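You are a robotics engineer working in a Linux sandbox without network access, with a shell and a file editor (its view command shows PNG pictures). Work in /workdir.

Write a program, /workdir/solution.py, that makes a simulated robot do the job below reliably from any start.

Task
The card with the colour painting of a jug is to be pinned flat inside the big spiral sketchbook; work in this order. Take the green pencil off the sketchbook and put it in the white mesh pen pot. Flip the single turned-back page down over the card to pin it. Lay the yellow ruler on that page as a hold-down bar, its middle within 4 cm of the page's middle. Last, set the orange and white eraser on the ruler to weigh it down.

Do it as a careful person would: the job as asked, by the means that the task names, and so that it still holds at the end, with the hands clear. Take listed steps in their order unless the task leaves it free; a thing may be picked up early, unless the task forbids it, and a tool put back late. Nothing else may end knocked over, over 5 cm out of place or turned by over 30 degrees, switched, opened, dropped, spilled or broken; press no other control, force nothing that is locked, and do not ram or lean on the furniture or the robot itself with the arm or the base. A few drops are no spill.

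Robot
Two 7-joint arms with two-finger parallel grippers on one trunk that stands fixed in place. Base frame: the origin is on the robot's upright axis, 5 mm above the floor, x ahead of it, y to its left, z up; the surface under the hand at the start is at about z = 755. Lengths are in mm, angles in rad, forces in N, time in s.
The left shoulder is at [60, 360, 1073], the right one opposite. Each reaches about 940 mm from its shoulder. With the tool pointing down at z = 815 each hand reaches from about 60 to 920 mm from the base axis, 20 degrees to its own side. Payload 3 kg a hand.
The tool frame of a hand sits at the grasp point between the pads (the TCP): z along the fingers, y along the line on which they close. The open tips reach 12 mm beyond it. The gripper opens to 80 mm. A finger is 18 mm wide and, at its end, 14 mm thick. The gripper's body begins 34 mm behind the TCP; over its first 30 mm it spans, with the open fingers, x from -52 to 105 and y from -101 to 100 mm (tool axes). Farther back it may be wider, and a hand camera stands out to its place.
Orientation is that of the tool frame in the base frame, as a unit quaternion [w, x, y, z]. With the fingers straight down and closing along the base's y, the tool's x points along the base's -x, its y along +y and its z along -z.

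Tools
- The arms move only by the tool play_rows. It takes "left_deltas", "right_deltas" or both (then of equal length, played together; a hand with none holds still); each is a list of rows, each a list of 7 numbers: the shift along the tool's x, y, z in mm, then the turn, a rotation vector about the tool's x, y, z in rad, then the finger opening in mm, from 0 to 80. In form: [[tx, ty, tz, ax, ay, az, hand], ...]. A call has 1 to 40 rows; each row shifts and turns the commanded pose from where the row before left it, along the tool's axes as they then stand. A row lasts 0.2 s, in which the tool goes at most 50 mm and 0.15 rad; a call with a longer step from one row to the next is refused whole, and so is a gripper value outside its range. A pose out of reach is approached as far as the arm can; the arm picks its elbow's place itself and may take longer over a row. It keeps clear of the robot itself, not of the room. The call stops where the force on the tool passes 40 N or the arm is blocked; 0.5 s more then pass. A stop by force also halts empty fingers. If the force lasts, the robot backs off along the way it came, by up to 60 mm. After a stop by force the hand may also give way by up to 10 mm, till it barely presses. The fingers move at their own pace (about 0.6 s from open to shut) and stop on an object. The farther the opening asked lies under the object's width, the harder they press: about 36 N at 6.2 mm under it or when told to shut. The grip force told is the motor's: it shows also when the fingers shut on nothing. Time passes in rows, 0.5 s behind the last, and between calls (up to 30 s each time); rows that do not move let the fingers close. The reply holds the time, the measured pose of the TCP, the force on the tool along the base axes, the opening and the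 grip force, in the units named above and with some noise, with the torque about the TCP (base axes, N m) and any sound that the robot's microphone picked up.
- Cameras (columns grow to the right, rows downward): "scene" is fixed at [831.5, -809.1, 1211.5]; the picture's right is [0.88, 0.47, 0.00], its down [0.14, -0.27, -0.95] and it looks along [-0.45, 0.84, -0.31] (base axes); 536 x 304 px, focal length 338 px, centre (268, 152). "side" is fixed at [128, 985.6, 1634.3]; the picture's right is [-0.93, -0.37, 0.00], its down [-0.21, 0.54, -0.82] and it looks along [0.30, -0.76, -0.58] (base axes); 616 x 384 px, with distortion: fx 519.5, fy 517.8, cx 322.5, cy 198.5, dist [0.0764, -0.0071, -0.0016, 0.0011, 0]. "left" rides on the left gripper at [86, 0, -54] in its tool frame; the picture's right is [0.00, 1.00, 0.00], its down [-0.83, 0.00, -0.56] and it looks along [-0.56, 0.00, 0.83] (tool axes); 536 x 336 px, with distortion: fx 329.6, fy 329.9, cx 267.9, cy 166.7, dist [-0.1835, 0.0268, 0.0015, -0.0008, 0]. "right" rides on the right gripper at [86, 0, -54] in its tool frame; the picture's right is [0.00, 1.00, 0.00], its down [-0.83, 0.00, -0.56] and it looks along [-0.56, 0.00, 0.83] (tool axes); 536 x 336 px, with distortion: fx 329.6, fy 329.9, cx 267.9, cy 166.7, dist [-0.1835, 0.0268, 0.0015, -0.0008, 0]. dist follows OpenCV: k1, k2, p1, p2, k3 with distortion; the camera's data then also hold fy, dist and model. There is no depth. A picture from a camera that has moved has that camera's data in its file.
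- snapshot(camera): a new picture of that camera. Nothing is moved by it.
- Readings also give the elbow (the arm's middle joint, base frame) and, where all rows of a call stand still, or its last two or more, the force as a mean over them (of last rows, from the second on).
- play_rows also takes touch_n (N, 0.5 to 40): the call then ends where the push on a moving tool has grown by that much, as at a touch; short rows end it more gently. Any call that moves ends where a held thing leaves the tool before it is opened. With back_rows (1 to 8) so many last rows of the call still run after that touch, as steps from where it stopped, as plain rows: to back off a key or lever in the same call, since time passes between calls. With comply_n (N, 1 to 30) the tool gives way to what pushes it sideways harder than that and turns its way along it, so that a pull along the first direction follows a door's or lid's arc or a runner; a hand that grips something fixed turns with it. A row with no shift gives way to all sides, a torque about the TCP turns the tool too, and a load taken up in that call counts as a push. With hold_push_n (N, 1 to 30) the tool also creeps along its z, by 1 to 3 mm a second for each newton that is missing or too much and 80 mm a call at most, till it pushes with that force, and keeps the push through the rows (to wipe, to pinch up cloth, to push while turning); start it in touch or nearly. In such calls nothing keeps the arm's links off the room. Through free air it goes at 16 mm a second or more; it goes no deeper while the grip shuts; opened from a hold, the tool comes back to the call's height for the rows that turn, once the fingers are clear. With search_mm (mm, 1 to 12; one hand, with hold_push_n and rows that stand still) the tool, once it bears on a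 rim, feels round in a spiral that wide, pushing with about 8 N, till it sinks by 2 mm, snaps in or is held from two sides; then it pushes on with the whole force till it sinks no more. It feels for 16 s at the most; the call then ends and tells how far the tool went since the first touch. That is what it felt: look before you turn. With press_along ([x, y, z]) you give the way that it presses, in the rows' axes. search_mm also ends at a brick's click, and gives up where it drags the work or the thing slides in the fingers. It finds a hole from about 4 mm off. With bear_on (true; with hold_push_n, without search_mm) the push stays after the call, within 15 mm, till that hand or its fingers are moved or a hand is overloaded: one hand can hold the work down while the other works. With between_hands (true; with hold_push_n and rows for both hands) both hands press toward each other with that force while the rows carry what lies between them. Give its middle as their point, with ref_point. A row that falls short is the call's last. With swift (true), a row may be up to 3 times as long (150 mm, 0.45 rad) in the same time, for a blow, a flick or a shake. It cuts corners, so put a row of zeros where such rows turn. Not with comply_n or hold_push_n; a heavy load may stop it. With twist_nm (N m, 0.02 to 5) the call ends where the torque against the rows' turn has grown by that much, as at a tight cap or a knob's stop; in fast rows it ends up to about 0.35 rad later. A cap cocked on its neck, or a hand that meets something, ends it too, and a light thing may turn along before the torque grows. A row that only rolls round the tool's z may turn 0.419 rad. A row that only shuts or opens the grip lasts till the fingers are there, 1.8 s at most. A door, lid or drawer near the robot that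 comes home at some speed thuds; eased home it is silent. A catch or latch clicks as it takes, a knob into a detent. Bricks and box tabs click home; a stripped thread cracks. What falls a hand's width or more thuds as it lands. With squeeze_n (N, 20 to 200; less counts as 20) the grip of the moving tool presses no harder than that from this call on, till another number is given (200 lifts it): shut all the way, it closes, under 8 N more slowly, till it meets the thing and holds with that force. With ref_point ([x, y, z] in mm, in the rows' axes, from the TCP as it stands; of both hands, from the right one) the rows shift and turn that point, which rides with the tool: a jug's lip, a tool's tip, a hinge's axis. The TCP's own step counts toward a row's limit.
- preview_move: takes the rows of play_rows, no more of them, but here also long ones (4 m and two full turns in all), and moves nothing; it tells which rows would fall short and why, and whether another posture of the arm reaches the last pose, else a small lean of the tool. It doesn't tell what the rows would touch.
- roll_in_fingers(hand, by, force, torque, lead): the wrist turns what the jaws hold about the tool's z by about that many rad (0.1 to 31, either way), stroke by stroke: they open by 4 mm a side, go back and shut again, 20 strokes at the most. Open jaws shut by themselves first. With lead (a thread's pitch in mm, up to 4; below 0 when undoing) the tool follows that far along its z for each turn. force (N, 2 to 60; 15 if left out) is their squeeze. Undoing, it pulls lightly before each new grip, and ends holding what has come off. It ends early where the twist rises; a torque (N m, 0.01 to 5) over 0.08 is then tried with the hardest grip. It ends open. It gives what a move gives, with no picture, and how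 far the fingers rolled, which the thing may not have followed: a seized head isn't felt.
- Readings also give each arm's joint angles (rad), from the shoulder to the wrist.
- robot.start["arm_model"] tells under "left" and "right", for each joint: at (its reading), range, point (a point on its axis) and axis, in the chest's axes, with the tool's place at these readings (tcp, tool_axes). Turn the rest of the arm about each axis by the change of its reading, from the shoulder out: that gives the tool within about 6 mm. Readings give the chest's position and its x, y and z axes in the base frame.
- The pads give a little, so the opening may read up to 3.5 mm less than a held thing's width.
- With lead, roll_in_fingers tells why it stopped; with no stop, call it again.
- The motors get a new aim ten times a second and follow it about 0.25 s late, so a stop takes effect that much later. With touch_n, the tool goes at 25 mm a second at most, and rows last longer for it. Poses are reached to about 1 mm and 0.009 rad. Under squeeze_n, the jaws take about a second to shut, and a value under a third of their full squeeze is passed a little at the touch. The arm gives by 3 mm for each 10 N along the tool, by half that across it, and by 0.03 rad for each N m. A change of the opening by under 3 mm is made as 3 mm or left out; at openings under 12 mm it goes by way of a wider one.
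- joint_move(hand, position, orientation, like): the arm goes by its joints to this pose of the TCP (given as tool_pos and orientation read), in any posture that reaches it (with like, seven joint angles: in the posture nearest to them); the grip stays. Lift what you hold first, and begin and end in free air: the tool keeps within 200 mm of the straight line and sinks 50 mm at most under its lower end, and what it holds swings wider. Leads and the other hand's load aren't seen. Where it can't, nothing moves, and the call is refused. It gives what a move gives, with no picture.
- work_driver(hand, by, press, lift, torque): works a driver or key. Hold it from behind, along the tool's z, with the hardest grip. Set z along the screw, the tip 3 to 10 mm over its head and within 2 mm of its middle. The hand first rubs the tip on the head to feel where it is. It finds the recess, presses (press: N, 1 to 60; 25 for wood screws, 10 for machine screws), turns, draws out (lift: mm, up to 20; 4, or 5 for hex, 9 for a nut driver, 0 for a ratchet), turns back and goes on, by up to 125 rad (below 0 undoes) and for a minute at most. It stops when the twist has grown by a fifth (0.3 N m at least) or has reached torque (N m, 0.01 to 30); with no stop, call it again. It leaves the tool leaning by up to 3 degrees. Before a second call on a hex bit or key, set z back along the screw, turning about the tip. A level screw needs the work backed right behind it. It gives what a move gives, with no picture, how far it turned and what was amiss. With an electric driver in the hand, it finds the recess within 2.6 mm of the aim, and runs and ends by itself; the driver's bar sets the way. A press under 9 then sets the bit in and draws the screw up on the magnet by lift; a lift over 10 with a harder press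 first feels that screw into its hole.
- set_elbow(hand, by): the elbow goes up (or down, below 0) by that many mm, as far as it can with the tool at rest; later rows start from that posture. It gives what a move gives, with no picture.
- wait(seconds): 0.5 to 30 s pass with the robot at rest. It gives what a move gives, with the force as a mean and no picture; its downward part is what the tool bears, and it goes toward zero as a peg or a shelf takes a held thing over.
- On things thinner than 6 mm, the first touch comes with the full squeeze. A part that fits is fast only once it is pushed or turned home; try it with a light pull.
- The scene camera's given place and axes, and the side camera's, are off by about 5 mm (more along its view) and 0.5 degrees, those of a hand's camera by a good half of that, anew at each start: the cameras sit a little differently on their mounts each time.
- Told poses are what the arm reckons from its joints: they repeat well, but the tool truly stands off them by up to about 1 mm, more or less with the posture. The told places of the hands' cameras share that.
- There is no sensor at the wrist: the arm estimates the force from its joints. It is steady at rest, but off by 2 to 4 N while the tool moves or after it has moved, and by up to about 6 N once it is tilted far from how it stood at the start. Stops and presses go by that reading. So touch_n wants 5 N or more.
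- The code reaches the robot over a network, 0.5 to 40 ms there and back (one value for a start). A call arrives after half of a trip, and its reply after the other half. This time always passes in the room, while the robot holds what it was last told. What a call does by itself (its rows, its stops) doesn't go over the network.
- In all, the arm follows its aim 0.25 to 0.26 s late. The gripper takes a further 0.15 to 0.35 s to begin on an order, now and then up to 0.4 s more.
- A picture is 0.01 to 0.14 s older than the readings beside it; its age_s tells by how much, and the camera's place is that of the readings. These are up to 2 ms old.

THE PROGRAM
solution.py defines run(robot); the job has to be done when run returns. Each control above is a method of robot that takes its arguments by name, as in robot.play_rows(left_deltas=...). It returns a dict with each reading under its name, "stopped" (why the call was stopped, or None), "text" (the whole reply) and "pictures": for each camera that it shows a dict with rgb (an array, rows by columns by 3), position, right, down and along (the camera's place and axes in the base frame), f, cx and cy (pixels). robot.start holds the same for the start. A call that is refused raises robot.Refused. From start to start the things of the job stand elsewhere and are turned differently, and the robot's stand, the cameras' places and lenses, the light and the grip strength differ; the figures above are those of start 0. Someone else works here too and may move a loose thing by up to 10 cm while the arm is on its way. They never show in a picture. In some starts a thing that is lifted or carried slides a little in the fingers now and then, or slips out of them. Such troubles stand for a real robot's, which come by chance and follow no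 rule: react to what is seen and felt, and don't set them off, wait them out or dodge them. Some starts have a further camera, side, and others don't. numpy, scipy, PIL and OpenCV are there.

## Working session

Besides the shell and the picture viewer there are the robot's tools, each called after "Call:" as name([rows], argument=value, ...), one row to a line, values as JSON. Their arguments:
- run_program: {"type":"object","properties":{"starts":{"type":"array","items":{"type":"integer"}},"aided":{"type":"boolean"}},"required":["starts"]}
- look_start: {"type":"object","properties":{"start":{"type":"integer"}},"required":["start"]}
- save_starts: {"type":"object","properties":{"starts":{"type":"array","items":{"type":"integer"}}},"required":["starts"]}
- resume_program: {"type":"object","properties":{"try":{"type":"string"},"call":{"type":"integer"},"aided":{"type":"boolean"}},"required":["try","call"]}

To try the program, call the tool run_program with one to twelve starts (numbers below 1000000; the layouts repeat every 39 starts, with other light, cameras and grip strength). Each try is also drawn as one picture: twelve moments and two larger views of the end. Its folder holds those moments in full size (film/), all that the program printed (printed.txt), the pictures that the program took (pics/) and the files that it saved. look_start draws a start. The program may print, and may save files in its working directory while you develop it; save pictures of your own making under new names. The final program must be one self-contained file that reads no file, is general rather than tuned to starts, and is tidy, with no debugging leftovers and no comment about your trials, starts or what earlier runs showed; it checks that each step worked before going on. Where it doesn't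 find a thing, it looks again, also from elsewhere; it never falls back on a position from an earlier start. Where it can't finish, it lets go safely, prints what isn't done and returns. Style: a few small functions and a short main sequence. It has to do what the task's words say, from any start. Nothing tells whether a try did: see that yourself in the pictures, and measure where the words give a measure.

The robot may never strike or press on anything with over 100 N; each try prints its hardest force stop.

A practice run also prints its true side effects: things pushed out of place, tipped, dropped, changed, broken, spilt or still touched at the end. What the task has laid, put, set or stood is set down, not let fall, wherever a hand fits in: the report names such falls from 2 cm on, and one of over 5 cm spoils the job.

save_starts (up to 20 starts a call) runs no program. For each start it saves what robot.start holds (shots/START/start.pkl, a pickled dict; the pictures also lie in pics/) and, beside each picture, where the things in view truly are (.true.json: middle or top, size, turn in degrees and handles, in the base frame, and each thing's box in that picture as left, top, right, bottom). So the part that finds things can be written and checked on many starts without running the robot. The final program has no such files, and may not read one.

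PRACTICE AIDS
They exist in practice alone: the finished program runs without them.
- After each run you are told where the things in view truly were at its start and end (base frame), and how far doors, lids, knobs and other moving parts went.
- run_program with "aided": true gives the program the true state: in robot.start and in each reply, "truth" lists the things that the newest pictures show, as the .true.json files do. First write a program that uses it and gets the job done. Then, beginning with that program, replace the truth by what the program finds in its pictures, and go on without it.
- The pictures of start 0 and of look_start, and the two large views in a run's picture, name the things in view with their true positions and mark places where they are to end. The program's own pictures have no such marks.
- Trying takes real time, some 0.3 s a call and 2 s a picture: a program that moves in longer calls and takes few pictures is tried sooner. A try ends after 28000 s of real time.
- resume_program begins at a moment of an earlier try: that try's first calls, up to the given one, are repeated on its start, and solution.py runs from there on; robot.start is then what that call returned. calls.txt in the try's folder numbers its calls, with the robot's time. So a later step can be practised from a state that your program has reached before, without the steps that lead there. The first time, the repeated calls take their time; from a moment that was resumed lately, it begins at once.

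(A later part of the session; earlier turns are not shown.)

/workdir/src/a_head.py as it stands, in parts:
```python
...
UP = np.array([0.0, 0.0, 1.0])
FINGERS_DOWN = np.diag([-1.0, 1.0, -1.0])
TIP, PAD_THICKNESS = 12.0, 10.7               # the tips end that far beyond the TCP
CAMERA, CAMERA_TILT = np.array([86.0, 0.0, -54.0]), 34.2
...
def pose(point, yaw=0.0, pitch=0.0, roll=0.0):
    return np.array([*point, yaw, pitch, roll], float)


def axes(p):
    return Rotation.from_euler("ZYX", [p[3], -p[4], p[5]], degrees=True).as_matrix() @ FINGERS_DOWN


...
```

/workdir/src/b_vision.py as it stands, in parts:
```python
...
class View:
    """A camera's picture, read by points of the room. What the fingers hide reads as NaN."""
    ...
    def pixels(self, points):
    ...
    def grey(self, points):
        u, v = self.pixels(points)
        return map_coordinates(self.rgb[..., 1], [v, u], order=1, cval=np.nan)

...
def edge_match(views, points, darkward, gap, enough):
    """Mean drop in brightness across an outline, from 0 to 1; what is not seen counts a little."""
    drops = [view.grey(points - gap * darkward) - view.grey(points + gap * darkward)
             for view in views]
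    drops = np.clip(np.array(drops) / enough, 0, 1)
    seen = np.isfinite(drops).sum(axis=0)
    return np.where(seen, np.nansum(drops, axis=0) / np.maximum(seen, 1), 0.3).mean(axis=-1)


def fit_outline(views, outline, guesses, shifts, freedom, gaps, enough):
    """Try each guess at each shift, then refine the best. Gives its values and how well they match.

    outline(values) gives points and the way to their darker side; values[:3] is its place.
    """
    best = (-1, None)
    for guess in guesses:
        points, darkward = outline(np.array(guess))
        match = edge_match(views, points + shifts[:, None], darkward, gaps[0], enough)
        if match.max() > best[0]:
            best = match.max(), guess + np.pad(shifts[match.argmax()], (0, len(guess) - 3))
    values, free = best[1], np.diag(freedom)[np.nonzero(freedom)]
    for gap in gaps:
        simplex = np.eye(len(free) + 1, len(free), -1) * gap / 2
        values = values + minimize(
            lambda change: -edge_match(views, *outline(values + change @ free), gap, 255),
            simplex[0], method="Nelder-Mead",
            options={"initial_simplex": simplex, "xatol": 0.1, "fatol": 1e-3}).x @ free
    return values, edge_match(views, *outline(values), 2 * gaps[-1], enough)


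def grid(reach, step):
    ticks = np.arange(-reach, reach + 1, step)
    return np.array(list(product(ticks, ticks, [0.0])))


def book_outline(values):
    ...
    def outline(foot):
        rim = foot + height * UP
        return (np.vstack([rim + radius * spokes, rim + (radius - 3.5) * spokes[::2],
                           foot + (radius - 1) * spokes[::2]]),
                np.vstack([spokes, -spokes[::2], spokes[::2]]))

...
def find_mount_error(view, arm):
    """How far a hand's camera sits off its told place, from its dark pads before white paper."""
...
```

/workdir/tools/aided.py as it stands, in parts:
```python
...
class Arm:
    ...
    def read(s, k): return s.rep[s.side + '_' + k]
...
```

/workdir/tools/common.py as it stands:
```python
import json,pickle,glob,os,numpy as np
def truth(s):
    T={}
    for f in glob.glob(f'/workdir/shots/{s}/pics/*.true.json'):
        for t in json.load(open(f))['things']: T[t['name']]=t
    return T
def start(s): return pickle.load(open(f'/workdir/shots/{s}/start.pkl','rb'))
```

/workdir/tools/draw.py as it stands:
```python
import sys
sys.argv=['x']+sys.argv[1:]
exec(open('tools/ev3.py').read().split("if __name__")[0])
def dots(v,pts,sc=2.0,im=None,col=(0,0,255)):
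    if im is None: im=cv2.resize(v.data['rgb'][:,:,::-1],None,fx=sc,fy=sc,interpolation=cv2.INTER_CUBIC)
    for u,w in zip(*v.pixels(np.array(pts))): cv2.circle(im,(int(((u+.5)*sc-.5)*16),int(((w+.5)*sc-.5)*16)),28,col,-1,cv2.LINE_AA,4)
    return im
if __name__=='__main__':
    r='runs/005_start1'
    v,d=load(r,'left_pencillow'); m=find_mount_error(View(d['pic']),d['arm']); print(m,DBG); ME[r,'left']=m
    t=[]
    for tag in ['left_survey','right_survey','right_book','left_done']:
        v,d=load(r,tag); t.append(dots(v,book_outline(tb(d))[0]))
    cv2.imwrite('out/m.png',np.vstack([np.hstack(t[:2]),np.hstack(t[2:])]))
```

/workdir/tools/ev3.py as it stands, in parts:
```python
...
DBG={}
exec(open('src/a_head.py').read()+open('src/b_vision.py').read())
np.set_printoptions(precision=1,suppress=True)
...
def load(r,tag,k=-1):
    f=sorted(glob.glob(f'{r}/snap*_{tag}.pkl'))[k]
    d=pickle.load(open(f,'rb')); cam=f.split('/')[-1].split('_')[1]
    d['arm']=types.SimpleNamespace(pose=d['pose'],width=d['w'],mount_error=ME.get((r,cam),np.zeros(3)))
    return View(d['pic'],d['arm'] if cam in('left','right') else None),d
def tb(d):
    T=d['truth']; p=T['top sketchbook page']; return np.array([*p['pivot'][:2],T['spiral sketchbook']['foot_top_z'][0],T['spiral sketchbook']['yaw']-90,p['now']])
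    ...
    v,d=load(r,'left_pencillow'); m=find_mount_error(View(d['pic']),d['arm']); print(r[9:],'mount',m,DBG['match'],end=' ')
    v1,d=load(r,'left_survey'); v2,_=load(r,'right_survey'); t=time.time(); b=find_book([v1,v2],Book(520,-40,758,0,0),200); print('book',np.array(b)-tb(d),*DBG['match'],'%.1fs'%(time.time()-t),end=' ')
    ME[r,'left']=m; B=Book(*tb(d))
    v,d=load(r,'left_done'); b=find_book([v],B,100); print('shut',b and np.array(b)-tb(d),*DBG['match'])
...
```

View /workdir/out/m.png

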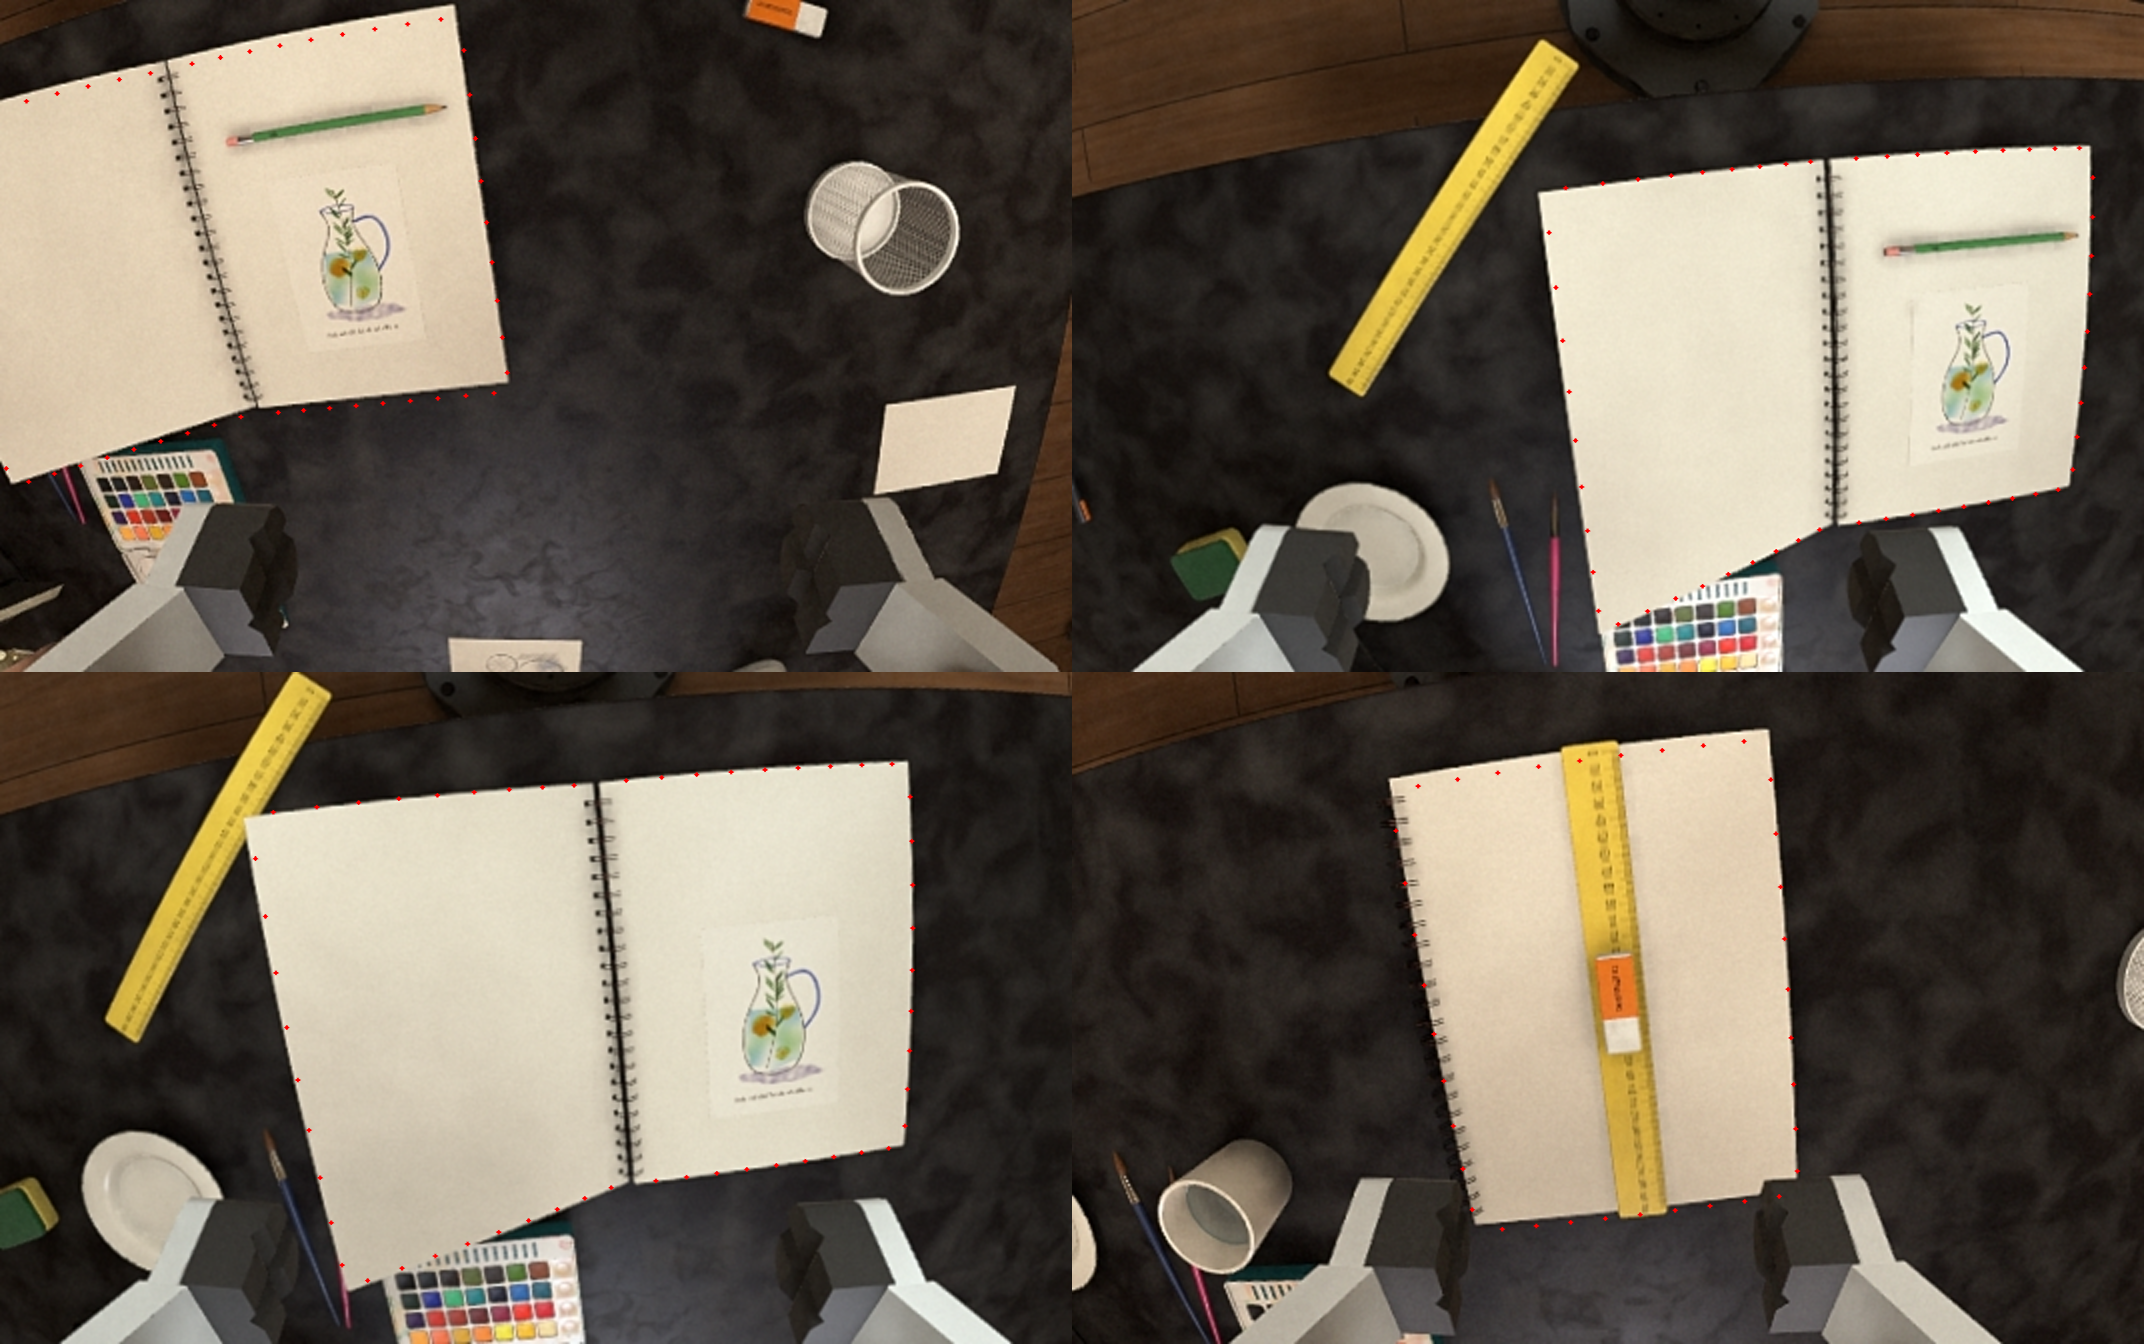

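```bash
cd /workdir && python3 - <<'E'
s=open('src/b_vision.py').read()
s=s.replace("edge_match(views, *outline(values), 2 * gaps[-1], enough)","edge_match(views, *outline(values), gaps[0], enough)")
open('src/b_vision.py','w').write(s)
E
cat > tools/d2.py <<'E'
exec(open('tools/draw.py').read().split("if __name__=='__main__':\n    r=")[0])
t=[]
for r in sorted(glob.glob('runs/005_*'))+['runs/004_start0']:
    v,d=load(r,'left_pencillow'); v=View(d['pic']); arm=d['arm']
    place, frame = arm.pose[:3], axes(arm.pose)
    edge = [((9, y, TIP), (0, 0, -1)) for y in (2, 4, 6, 8, 9.5)]
    edge += [((9, PAD_THICKNESS, z), (0, -1, 0)) for z in (-4, -1, 2, 6, 10)]
    points, darkward = (np.array(column, float) for column in zip(*edge))
    points[:, 1] += arm.width / 2
    points, darkward = (np.vstack([a, a * [1, -1, 1]]) @ frame.T for a in (points, darkward))
    seen, match = fit_outline([v], lambda at: (at + points, darkward), [place], grid(14, 1)[:, ::-1] @ frame.T, [1, 1, 1], (1.5, 0.8, 0.4), 30)
    print(r,(place-seen)@frame,match,arm.width,d['pic']['f'],d['pic'].get('age_s'))
    im=dots(v,place+points,3,col=(255,0,0)); im=dots(v,seen+points,3,im)
    t.append(im[640:,450:1150])
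cv2.imwrite('out/m.png',np.vstack([np.hstack(t[i:i+3]) for i in (0,3,6)]))
E
python3 tools/d2.py
```

```text
runs/005_start1 [ 0.7 -0.1 -0.9] 1.0 26.1 329.6 0.109
runs/005_start13 [ 5.1 -2.6 -6.9] 1.0 25.6 329.6 0.026
runs/005_start19 [ 1.6 -0.5  2.1] 0.6 26.5 329.6 0.029
runs/005_start20 [ 3.8  5.7 -4. ] 1.0 25.7 329.6 0.043
runs/005_start26 [ 2.1 -0.6  3.7] 0.6653317000251263 25.7 329.6 0.048
runs/005_start37 [ 0.9 -3.   2.8] 0.6470562100410462 26.2 329.6 0.027
runs/005_start4 [ 3.8 -2.7 -0.6] 1.0 26.5 329.6 0.04
runs/005_start5 [1.4 0.7 1.4] 1.0 26.2 329.6 0.045Traceback (most recent call last):
  File "/workdir/tools/d2.py", line 4, in <module>
    v,d=load(r,'left_pencillow'); v=View(d['pic']); arm=d['arm']
        ~~~~^^^^^^^^^^^^^^^^^^^^
  File "<string>", line 7, in load
IndexError: list index out of range
```

View /workdir/out/m.png

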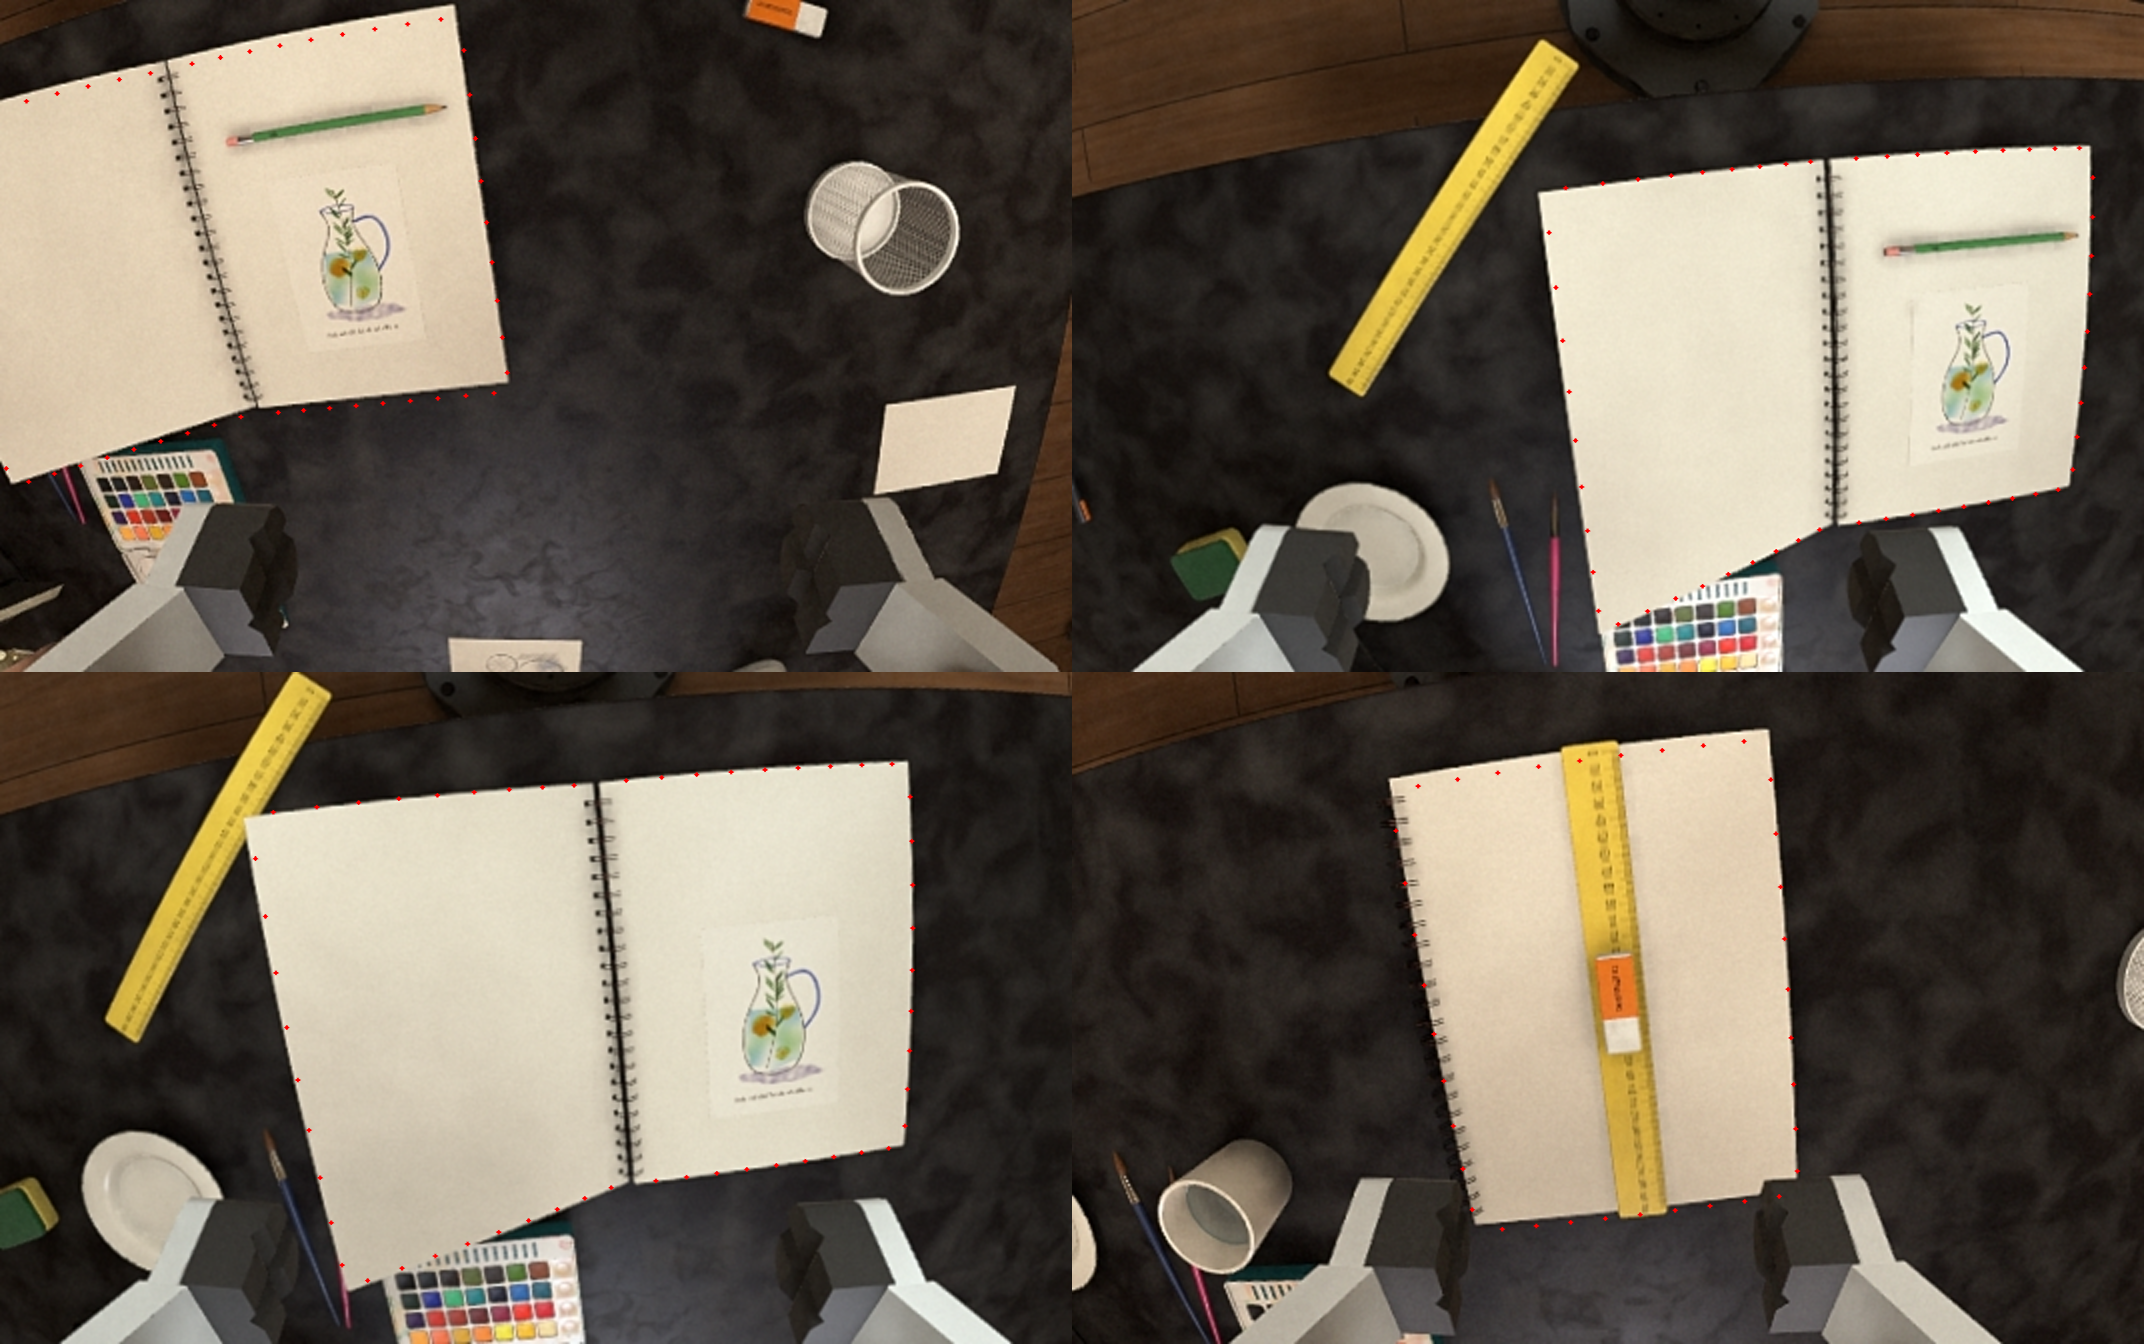

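```bash
cd /workdir && sed -i "s/+\['runs\/004_start0'\]//; s/for i in (0,3,6)/for i in (0,3)/; s/t.append(im\[640:,450:1150\])/t.append(im[700:,500:1100])/" tools/d2.py && python3 tools/d2.py >/dev/null
```

```text
(no output)
```

View /workdir/out/m.png

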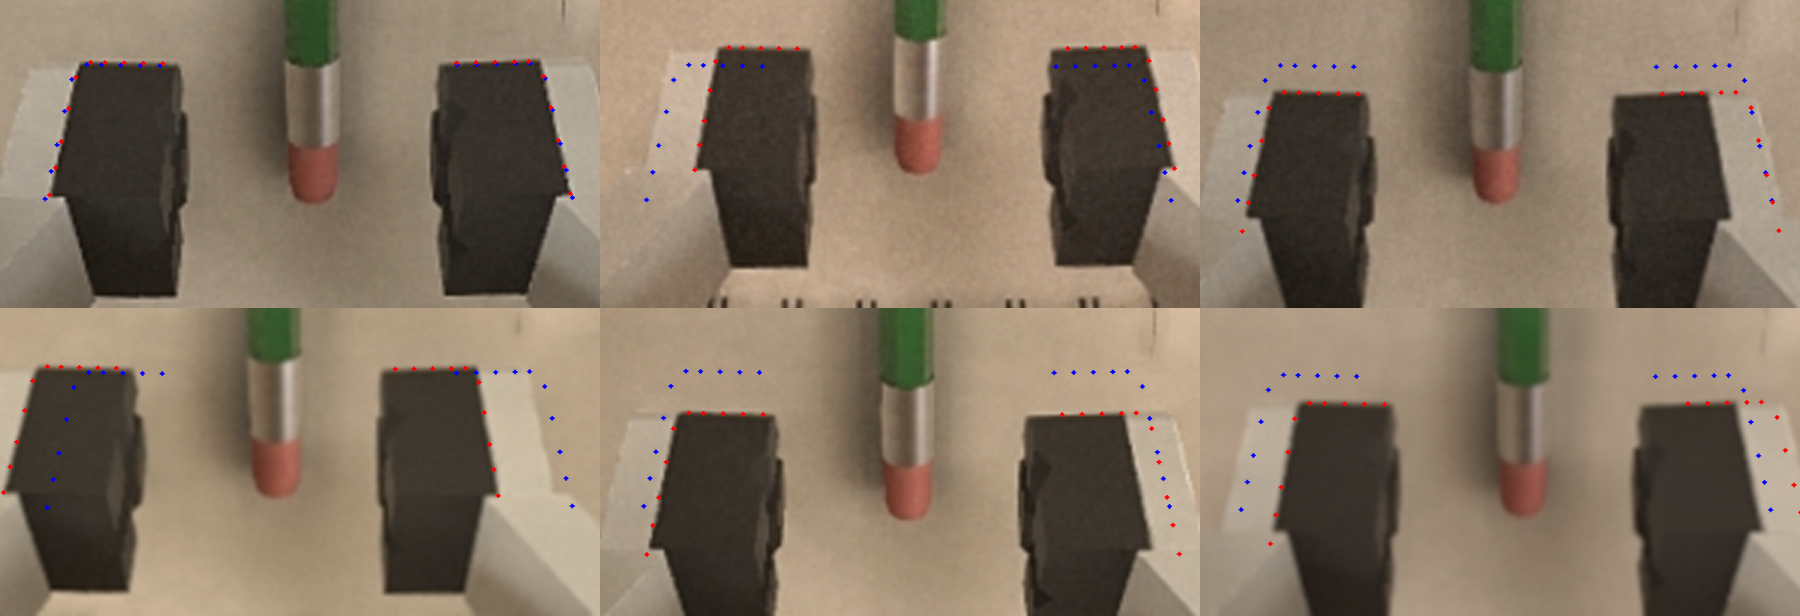

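```bash
cd /workdir && python3 - <<'E'
s=open('src/b_vision.py').read()
s=s.replace('''def grid(reach, step):
    ticks = np.arange(-reach, reach + 1, step)
    return np.array(list(product(ticks, ticks, [0.0])))
''','''def grid(reach, step, rise=0):
    return np.array(list(product(*(np.arange(-r, r + 0.1, step) for r in (reach, reach, rise)))))
''')
s=s.replace("grid(14, 1)[:, ::-1] @ frame.T, [1, 1, 1], (1.5, 0.8, 0.4), 30)","grid(15, 1.5, 15), [1, 1, 1], (1.2, 0.6, 0.3), 30)")
s=s.replace("points[:, 1] += arm.width / 2\n    points, dark","points[:, 1] += arm.opening / 2\n    points, dark")
open('src/b_vision.py','w').write(s)
s=open('tools/ev3.py').read()
s=s.replace("width=d['w'],","width=d['w'],opening=26,")
open('tools/ev3.py','w').write(s)
E
python3 tools/ev3.py
```

```text
start1 mount None 0.75 book [-0.6 -1.7  0.2  0.3  0.8] 0.98 0.82 0.7s Traceback (most recent call last):
  File "/workdir/tools/ev3.py", line 18, in <module>
    v,d=load(r,'left_done'); b=find_book([v],B,100); print('shut',b and np.array(b)-tb(d),*DBG['match'])
        ~~~~^^^^^^^^^^^^^^^
  File "/workdir/tools/ev3.py", line 10, in load
    return View(d['pic'],d['arm'] if cam in('left','right') else None),d
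           ~~~~^^^^^^^^^^^^^^^^^^^^^^^^^^^^^^^^^^^^^^^^^^^^^^^^^^^^^^^
  File "<string>", line 108, in __init__
ValueError: matmul: Input operand 1 does not have enough dimensions (has 0, gufunc core with signature (n?,k),(k,m?)->(n?,m?) requires 1)
```

```bash
cd /workdir && python3 - <<'E'
s=open('src/b_vision.py').read()
s=s.replace("drops = np.clip(np.array(drops) / enough, 0, 1)","drops = np.tanh(np.maximum(drops, 0) / enough)")
s=s.replace("(1.2, 0.6, 0.3), 30)","(1.2, 0.6, 0.3), 45)")
open('src/b_vision.py','w').write(s)
s=open('tools/ev3.py').read()
s=s.replace("ME[r,'left']=m;","ME[r,'left']=np.zeros(3) if m is None else m;")
open('tools/ev3.py','w').write(s)
E
python3 tools/ev3.py
```

```text
start1 mount [ 0.8 -0.1 -1. ] 0.98 book [-5.9 -1.9  1.   0.8  0.8] 0.97 0.81 0.7s shut [-6.6 -0.4  0.  -0.3 -0.4] 0.63 0.9
   left_surv [-6.1 -2.4] 0.9   right_ove [2.9 1.4] 0.67   right_inp [3.2 0.5] 0.73   left_pott [-4.  -3.2] 0.87   right_sur None 0.37   right_rul None 0.32
   held 21.0 117 [3.6 3. ]   held none   pencil [-2.1  6.8]   eraser [ 0.4 -4.1]   erasersurvey [-6.7 -1.7] 0.0s
start13 mount [ 5.8 -2.7 -7.6] 0.99 book [-0.4  4.7 -6.3 -0.2 -4.2] 0.89 0.85 0.7s shut [-6.9  1.3  0.  -0.5 -0.4] 0.53 0.88
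   left_surv [-4.9  1.9] 0.76   right_ove [3.5 1.7] 0.68   right_inp [3.3 1.2] 0.73   left_pott [-4.4  0.7] 0.7   right_sur None 0.46   right_rul [ 2.2 -0.6] 0.72
   held 19.7 135 [3.  1.1]   held none   pencil [-0.6  8.4]   eraser [ 2.6 -1.4]   erasersurvey [-2.5 -1.8] 0.0s
start19 mount [ 8.4  1.6 -3.4] 0.97 book [ 6.5 -6.  -0.2 -0.5 -2.6] 0.93 0.84 0.7s shut [-2.5  1.4  0.  -0.1 -0.4] 0.62 0.92
   left_surv [0.3 0.8] 0.77   right_ove [ 1.8 -6.6] 0.79   right_inp [ 3.1 -6.2] 0.68   left_pott [-0.6  1.8] 0.71   right_sur None 0.49   right_rul None 0.4
   held 20.2 83 [-37.4  -8.7]   held 20.0 61 [-6.2  1.2]   pencil [0.1 6.8]   eraser [0.7 3.2]   erasersurvey [1. 1.] 0.0s
start20 mount [ 4.5  5.7 -4.5] 0.99 book [-1.4 -5.3  1.3 -0.3 -0.5] 0.95 0.82 0.7s shut None 0.35 0.3
   left_surv [-2.6  1.6] 0.76   right_ove [ 1.2 -6.3] 0.83   right_inp [ 1.9 -6.1] 0.79   left_pott [-2.1  1.1] 0.67   right_sur None 0.46   right_rul None 0.43
   held none   held none   pencil [-0.4  6.8]   eraser [-1.5  2. ]   erasersurvey [0.1 1.2] 0.0s
start26 mount [ 7.   0.6 -0.2] 0.99 book [-2.3 -2.9 -0.1  0.5 -0.4] 0.94 0.83 0.8s shut [-5.9  0.6  0.   0.7 -0.4] 0.58 0.95
   left_surv [-6.4  1.5] 0.73   right_ove [ 0.3 -8.7] 0.73   right_inp [ 0.9 -8.5] 0.7   left_pott None 0.64   right_sur None 0.45   right_rul [-2.9 -3.9] 0.82
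   held 20.9 92 [4.3 7.3]   held none   pencil [-0.5  8. ]   eraser [-1.   4.7]   erasersurvey [-8.4 -2.7] 0.0s
start37 mount [ 7.5 -1.2 -2.6] 0.98 book [-2.  -2.9  0.1  0.3  0.2] 0.95 0.83 0.6s shut None 0.33 0.41
   left_surv [-4.6  1.7] 0.78   right_ove [-0.1 -8.7] 0.83   right_inp [ 0.  -9.2] 0.7   left_pott [-4.3  1.7] 0.77   right_sur None 0.43   right_rul None 0.46
   held 18.4 68 [5.6 3.9]   held none   pencil [0.3 7.2]   eraser [1.9 2.6]   erasersurvey [-4.5  0.9] 0.0s
start4 mount [ 3.1 -2.7 -0. ] 0.97 book [0.4 1.1 0.6 0.3 0.9] 0.93 0.8 0.6s shut [-3.8  0.5  0.   0.2 -0.4] 0.56 0.92
   left_surv None 0.57   right_ove [3.6 1.4] 0.84   right_inp [4.6 1.4] 0.69   left_pott [-4.4  1.1] 0.88   right_sur None 0.33   right_rul None 0.55
   held 20.9 116 [3.1 2.8]   held 17.2 56 [ 0.8 -6.2]   pencil [-0.8  7.2]   eraser [-1.5 -2.1]   erasersurvey [-0.9 -2.8] 0.0s
start5 mount [1.2 0.7 1.6] 0.99 book [ 0.6 -4.1  2.5 -0.5  3.3] 0.92 0.81 0.7s shut [-3.3  1.   0.  -0.1 -0.4] 0.62 0.92
   left_surv [ 2.8 -0.3] 0.66   right_ove [  1.3 -11.9] 0.78   right_inp [ -0.3 -14.9] 0.77   left_pott [-2.6  1.7] 0.69   right_sur None 0.44   right_rul None 0.53
   held 20.6 74 [1.7 8.4]   held 21.2 56 [-9.6  3.6]   pencil [-0.   5.6]   eraser [-0.5 -1.8]   erasersurvey [-0.5  0.7] 0.0s
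```

```bash
cd /workdir && cat > tools/cal.py <<'E'
exec(open('tools/ev3.py').read().split("if __name__")[0])
from scipy.optimize import least_squares
def edges(v,pts,dw,R=14):
    ts=np.linspace(-R,R,113); g=v.grey(pts[:,None]+ts[None,:,None]*dw[:,None]); out=[]
    for i,p in enumerate(g):
        if not np.isfinite(p).all(): continue
        dd=-np.gradient(cv2.GaussianBlur(p[None].astype(np.float32),(0,0),2)[0]); k=dd.argmax()
        if p[:k-8].size<3 or p[k+8:].size<3 or np.median(p[:k-8])-np.median(p[k+8:])<80: continue
        out.append((i,np.array(v.pixels(pts[i]+ts[k]*dw[i]))))
    return out
def moved(v,d,x):
    fr=axes(d['pose']); w=View(dict(d['pic'])); R=Rotation.from_rotvec(fr@x[3:6],degrees=True).as_matrix()
    for k in('right','down','along'): w.data[k]=R@d['pic'][k]
    w.eye=w.eye+fr@x[:3]; return w
res=[]
for r in sorted(glob.glob('runs/005_*')):
    obs=[]
    for tag in ['left_survey','left_pencil','left_pencillow','left_pencilheld']:
        v,d=load(r,tag); b=tb(d); pts,dw=book_outline(b); obs.append((v,d,pts[:27],dw[:27],edges(v,pts[:27],dw[:27])))
    def f(x):
        o=[]
        for v,d,pts,dw,E in obs:
            w=moved(v,d,x)
            for i,px in E:
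                P=pts[i]+dw[i]*(x[6] if i<9 else x[7])
                a=np.array(w.pixels(P)); t=np.array(w.pixels(P+np.cross(dw[i],UP)))-a; t/=np.linalg.norm(t); o.append(np.cross(np.r_[t,0],np.r_[px-a,0])[2])
        return np.r_[o,x[6:]*0.3]
    s=least_squares(f,np.zeros(8),loss='soft_l1',diff_step=None); x=s.x
    v,d=load(r,'left_pencillow'); w=moved(v,d,x); m=find_mount_error(w,d['arm'])
    print(r,x[:3],np.round(x[3:6],2).tolist(),x[6:],'rms',round(np.std(s.fun),2),len(s.fun),'pad resid',m); res.append(m)
print(np.mean(res,0))
E
python3 tools/cal.py
```

```text
runs/005_start1 [-2.3  4.5 -4.2] [0.19, -0.49, 0.52] [-1.7  1.8] rms 0.34 53 pad resid [ 3.6 -3.6  3.8]
runs/005_start13 [-0.4 -1.8 -9.7] [0.17, 0.37, -0.27] [1.2 1.2] rms 0.36 55 pad resid [ 5.7 -1.   1.5]
runs/005_start19 [ 0.8  0.1 -4.4] [0.05, 0.85, -0.18] [0.5 0.3] rms 0.24 56 pad resid [ 6.4  1.4 -0.3]
runs/005_start20 [-1.5  5.2 -4.8] [-0.15, 0.34, 0.16] [-0.3  1.4] rms 0.18 53 pad resid [ 5.3  0.5 -0. ]
runs/005_start26 [ 1.   2.3 -2. ] [0.16, -0.4, 0.4] [-2.  2.] rms 0.39 49 pad resid [ 6.4 -0.9  2.4]
runs/005_start37 [ 3.2  0.4 -5.3] [0.26, -0.24, 0.47] [-0.1  2.2] rms 0.24 54 pad resid [ 4.5 -0.6  3. ]
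runs/005_start4 [-2.  -2.7 -4.3] [0.01, 0.39, -0.11] [0.6 1.5] rms 0.2 50 pad resid [ 4.6 -0.1  3.9]
runs/005_start5 [-4.1 -0.   0.5] [-0.02, 0.57, 0.04] [0.7 1.1] rms 0.25 54 pad resid [4.6 0.7 0.4]
[ 5.1 -0.5  1.8]
```

```bash
cd /workdir && cat > tools/cal2.py <<'E'
exec(open('tools/ev3.py').read().split("if __name__")[0])
def pads(w,th):
    edge = [((9, y, TIP), (0, 0, -1)) for y in (2, 4, 6, 8)]
    edge += [((9, th, z), (0, -1, 0)) for z in (-2, 1, 4, 7, 10)]
    p, dk = (np.array(c, float) for c in zip(*edge)); p[:,1]+=w/2
    return [np.vstack([a, a * [1, -1, 1]]) for a in (p,dk)]
R=[]
for r in sorted(glob.glob('runs/005_*')):
    obs=[]
    for tag,w in [('left_pencillow',26),('left_survey',80),('left_erasersurvey',80),('left_potted',40)]:
        v,d=load(r,tag); obs.append((View(d['pic']),d['pose'],w))
        if w==26: m=find_mount_error(obs[0][0],d['arm'])
    def f(x,gap):
        o=0
        for v,P,w in obs:
            p,dk=pads(w,x[3]); fr=axes(P); pp=P[:3]+(p-x[:3])@fr.T; dd=dk@fr.T
            o+=np.nansum(v.grey(pp-gap*dd)-v.grey(pp+gap*dd))
        return -o
    best=None
    for k in (0,3,6):
        x=np.r_[m+k*np.array([-.76,0,.65]),10.7-k*0.24]
        for gap in (1.5,.8,.4):
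            s=minimize(f,x,args=(gap,),method='Nelder-Mead',options=dict(initial_simplex=x+np.eye(5,4,-1)*gap)); x=s.x
        if best is None or s.fun<best.fun: best=s
    print(r,m,best.x,round(best.fun)); R.append(best.x)
print(np.mean(R,0))
E
python3 tools/cal2.py; cat tools/ev2.py | head -40
```

```text
runs/005_start1 [ 0.8 -0.1 -1. ] [-3.5 -0.2  2.7  9.3] -5693
runs/005_start13 [ 5.8 -2.7 -7.6] [-0.5 -2.4 -1.6  8.9] -4767
runs/005_start19 [ 8.4  1.6 -3.4] [3.9 1.8 0.4 9.5] -5046
runs/005_start20 [ 4.5  5.7 -4.5] [-1.6  5.3  0.8  9. ] -5096
runs/005_start26 [ 7.   0.6 -0.2] [1.2 0.8 4.4 9.1] -5135
runs/005_start37 [ 7.5 -1.2 -2.6] [ 3.3 -0.9  1.1  9.4] -5421
runs/005_start4 [ 3.1 -2.7 -0. ] [-0.6 -2.5  3.   9.6] -5096
runs/005_start5 [1.2 0.7 1.6] [-2.2  0.7  4.6  9.7] -4951
[-0.   0.3  1.9  9.3]
exec(open('tools/ev1.py').read().split("if __name__")[0])
t=[]
for s in (1,13,20,5):
    v,d=load(sorted(glob.glob(f'runs/005_start{s}/snap*_left_pencillow.pkl'))[-1]); P=d['pose']; w=d['w']
    im=d['pic']['rgb'][236:336,168:368,::-1].copy(); im=cv2.resize(im,None,fx=3.5,fy=3.5,interpolation=cv2.INTER_CUBIC)
    for sd in(-1,1):
        for c in [(9,0,12),(9,14,12),(9,0,-6),(-9,0,12)]:
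            u,vv=v.pixels(P[:3]+axes(P)@np.array([c[0],sd*(w/2+c[1]),c[2]]))
            cv2.circle(im,(int((u-168+.5)*3.5),int((vv-236+.5)*3.5)),2,(0,0,255),-1)
    print(s,axes(P).T@(d['pic']['position']-P[:3]),w)
    t.append(im)
a=[cv2.resize(pickle.load(open(sorted(glob.glob(f'runs/005_start{s}/snap*_left_{g}.pkl'))[-1],'rb'))['pic']['rgb'][:,:,::-1],(466,292)) for s,g in[(5,'eraser'),(5,'eraserlow'),(20,'eraserover')]]
a=cv2.resize(np.hstack(a),(1400,292))
cv2.imwrite('out/m.png',np.vstack([np.hstack(t[:2]),np.hstack(t[2:]),a]))
```

```bash
cd /workdir && sed -i 's/TIP, PAD_THICKNESS = 12.0, 10.7 /TIP, PAD_THICKNESS = 12.0, 9.3  /' src/a_head.py && python3 tools/ev3.py | cut -c1-210; python3 - <<'E'
import sys; sys.path.insert(0,'/workdir/tools')
from common import *
T=truth(1)
for k,v in T.items(): print(k,{a:b for a,b in v.items() if a not in('name','box')})
E
```

```text
start1 mount None 0.75 book [-5.9 -1.9  1.   0.8  0.8] 0.97 0.81 0.7s shut [-6.9 -0.1  0.  -0.5 -0.4] 0.62 0.9
   left_surv [-5.7 -3. ] 0.91   right_ove [2.9 1.4] 0.67   right_inp [3.2 0.5] 0.73   left_pott [-4.  -3.1] 0.87   right_sur None 0.37   right_rul None 0.32
   held 21.0 117 [3.6 3. ]   held none   pencil [-2.   6.8]   eraser [ 0.3 -3.6]   erasersurvey [-6.1 -1.8] 0.0s
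start13 mount [ 2.8 -2.  -5. ] 0.89 book [-0.4  4.7 -6.3 -0.2 -4.2] 0.89 0.85 0.7s shut [-3.3  1.7  0.  -0.4 -0.4] 0.59 0.9
   left_surv [-2.2  0.6] 0.87   right_ove [3.5 1.7] 0.68   right_inp [3.3 1.2] 0.73   left_pott [-3.5 -0.2] 0.88   right_sur None 0.46   right_rul [ 2.2 -0.6] 0.72
   held 19.7 135 [3.  1.1]   held none   pencil [0.  7.2]   eraser [ 0.5 -1. ]   erasersurvey [-1.7 -0.8] 0.0s
start19 mount None 0.8 book [ 6.5 -6.  -0.2 -0.5 -2.6] 0.93 0.84 0.7s shut [ 4.8 -0.5  0.  -0.3 -0.4] 0.61 0.9
   left_surv [ 5.2 -2.1] 0.88   right_ove [ 1.8 -6.6] 0.79   right_inp [ 3.1 -6.2] 0.68   left_pott [ 4.4 -2.3] 0.88   right_sur None 0.49   right_rul None 0.4
   held 20.2 83 [-37.4  -8.7]   held 20.0 61 [-6.2  1.2]   pencil [-0.9  1.2]   eraser [-2.7 -3.2]   erasersurvey [ 6.5 -1.9] 0.0s
start20 mount [-0.5  5.4 -0.1] 0.86 book [-1.4 -5.3  1.3 -0.3 -0.5] 0.95 0.82 0.7s shut None 0.34 0.3
   left_surv [-0.3 -1.6] 0.91   right_ove [ 1.2 -6.3] 0.83   right_inp [ 1.9 -6.1] 0.79   left_pott [-0.1 -0.7] 0.86   right_sur None 0.46   right_rul None 0.43
   held none   held none   pencil [-0.5  5.2]   eraser [ 0.2 -0.9]   erasersurvey [ 1.6 -0.6] 0.0s
start26 mount [ 4.4 -0.1  1.8] 0.86 book [-2.3 -2.9 -0.1  0.5 -0.4] 0.94 0.83 0.8s shut [-4.5 -0.3  0.   0.4 -0.4] 0.57 0.95
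   left_surv [-4.9 -1.5] 0.81   right_ove [ 0.3 -8.7] 0.73   right_inp [ 0.9 -8.5] 0.7   left_pott [-4.1 -2.3] 0.79   right_sur None 0.45   right_rul [-2.9 -3.9] 0.82
   held 20.9 92 [4.3 7.3]   held none   pencil [-1.3  6.8]   eraser [-1.4  2.8]   erasersurvey [-6.1 -2.7] 0.0s
start37 mount [ 2.8 -1.1  1.3] 0.9 book [-2.  -2.9  0.1  0.3  0.2] 0.95 0.83 0.7s shut None 0.34 0.52
   left_surv [-2.3  0.1] 0.9   right_ove [-0.1 -8.7] 0.83   right_inp [ 0.  -9.2] 0.7   left_pott [-2.3  0.4] 0.89   right_sur None 0.43   right_rul None 0.46
   held 18.4 68 [5.6 3.9]   held none   pencil [0.4 5.2]   eraser [ 0.2 -0.2]   erasersurvey [-2.7 -0. ] 0.0s
start4 mount None 0.75 book [0.4 1.1 0.6 0.3 0.9] 0.93 0.8 0.7s shut [-0.2  2.7  0.  -0.1 -0.4] 0.59 0.92
   left_surv None 0.57   right_ove [3.6 1.4] 0.84   right_inp [4.6 1.4] 0.69   left_pott [-0.9  3.4] 0.88   right_sur None 0.33   right_rul None 0.55
   held 20.9 116 [3.1 2.8]   held 17.2 56 [ 0.8 -6.2]   pencil [1.9 4.6]   eraser [-0.6  1.9]   erasersurvey [1.7 0.1] 0.0s
start5 mount [-3.4  0.7  5.5] 0.9 book [ 0.6 -4.1  2.5 -0.5  3.3] 0.92 0.81 0.7s shut [ 0.9  1.   0.   0.  -0.4] 0.63 0.94
   left_surv [-0.2  1.1] 0.81   right_ove [  1.3 -11.9] 0.78   right_inp [ -0.3 -14.9] 0.77   left_pott [-0.5 -0.4] 0.88   right_sur None 0.44   right_rul None 0.53
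   held 20.6 74 [1.7 8.4]   held 21.2 56 [-9.6  3.6]   pencil [-0.   3.6]   eraser [1.6 0.6]   erasersurvey [ 1.3 -0.5] 0.0s
pencil {'centre': [406.0, 147.0, 776.0], 'size': [172.0, 8.0, 8.0], 'yaw': 96.0, 'tilt': 0, 'foot_top_z': [772.0, 780.0]}
pen pot {'centre': [474.0, 563.0, 809.0], 'size': [80.0, 80.0, 98.0], 'yaw': 64.0, 'tilt': 0, 'foot_top_z': [760.0, 858.0]}
top sketchbook page {'centre': [511.0, -72.0, 822.0], 'handles': [[645.0, -158.0, 876.0]], 'moves': 'turns', 'axis': [0.99, 0.11, 0.0], 'pivot': [500.0, 31.0, 770.0], 'now': 151.7, 'shut_open': [0.0, 178.0]}
ruler {'centre': [401.0, -274.0, 761.0], 'size': [312.0, 34.0, 3.0], 'yaw': -35.0, 'tilt': 0, 'foot_top_z': [760.0, 763.0]}
spiral sketchbook {'centre': [487.0, 140.0, 769.0], 'size': [240.0, 305.0, 19.0], 'yaw': 96.0, 'tilt': 0, 'foot_top_z': [760.0, 779.0]}
eraser {'centre': [322.0, 489.0, 766.0], 'size': [62.0, 22.0, 12.0], 'yaw': 78.0, 'tilt': 0, 'foot_top_z': [760.0, 771.0]}
rinse cup {'centre': [623.0, -120.0, 798.0], 'size': [72.0, 70.0, 75.0], 'yaw': 96.0, 'tilt': 0, 'foot_top_z': [760.0, 835.0]}
used umber paint pan {'centre': [732.0, -63.0, 775.0], 'size': [15.0, 17.0, 8.0], 'yaw': -84.0, 'tilt': 0, 'foot_top_z': [771.0, 779.0]}
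used olive paint pan {'centre': [734.0, -82.0, 775.0], 'size': [15.0, 17.0, 8.0], 'yaw': -84.0, 'tilt': 0, 'foot_top_z': [771.0, 779.0]}
used sap green paint pan {'centre': [730.0, -45.0, 775.0], 'size': [15.0, 17.0, 8.0], 'yaw': -84.0, 'tilt': 0, 'foot_top_z': [771.0, 779.0]}
used sepia paint pan {'centre': [736.0, -100.0, 775.0], 'size': [15.0, 17.0, 8.0], 'yaw': -84.0, 'tilt': 0, 'foot_top_z': [771.0, 779.0]}
used sienna paint pan {'centre': [727.0, -26.0, 775.0], 'size': [15.0, 17.0, 8.0], 'yaw': -84.0, 'tilt': 0, 'foot_top_z': [771.0, 779.0]}
used slate paint pan {'centre': [738.0, -119.0, 775.0], 'size': [15.0, 17.0, 8.0], 'yaw': -84.0, 'tilt': 0, 'foot_top_z': [771.0, 779.0]}
used black paint pan {'centre': [740.0, -137.0, 775.0], 'size': [15.0, 17.0, 8.0], 'yaw': -84.0, 'tilt': 0, 'foot_top_z': [771.0, 779.0]}
used indigo paint pan {'centre': [752.0, -61.0, 775.0], 'size': [15.0, 17.0, 8.0], 'yaw': -84.0, 'tilt': 0, 'foot_top_z': [771.0, 779.0]}
used turquoise paint pan {'centre': [754.0, -79.0, 775.0], 'size': [15.0, 17.0, 8.0], 'yaw': -84.0, 'tilt': 0, 'foot_top_z': [771.0, 779.0]}
```

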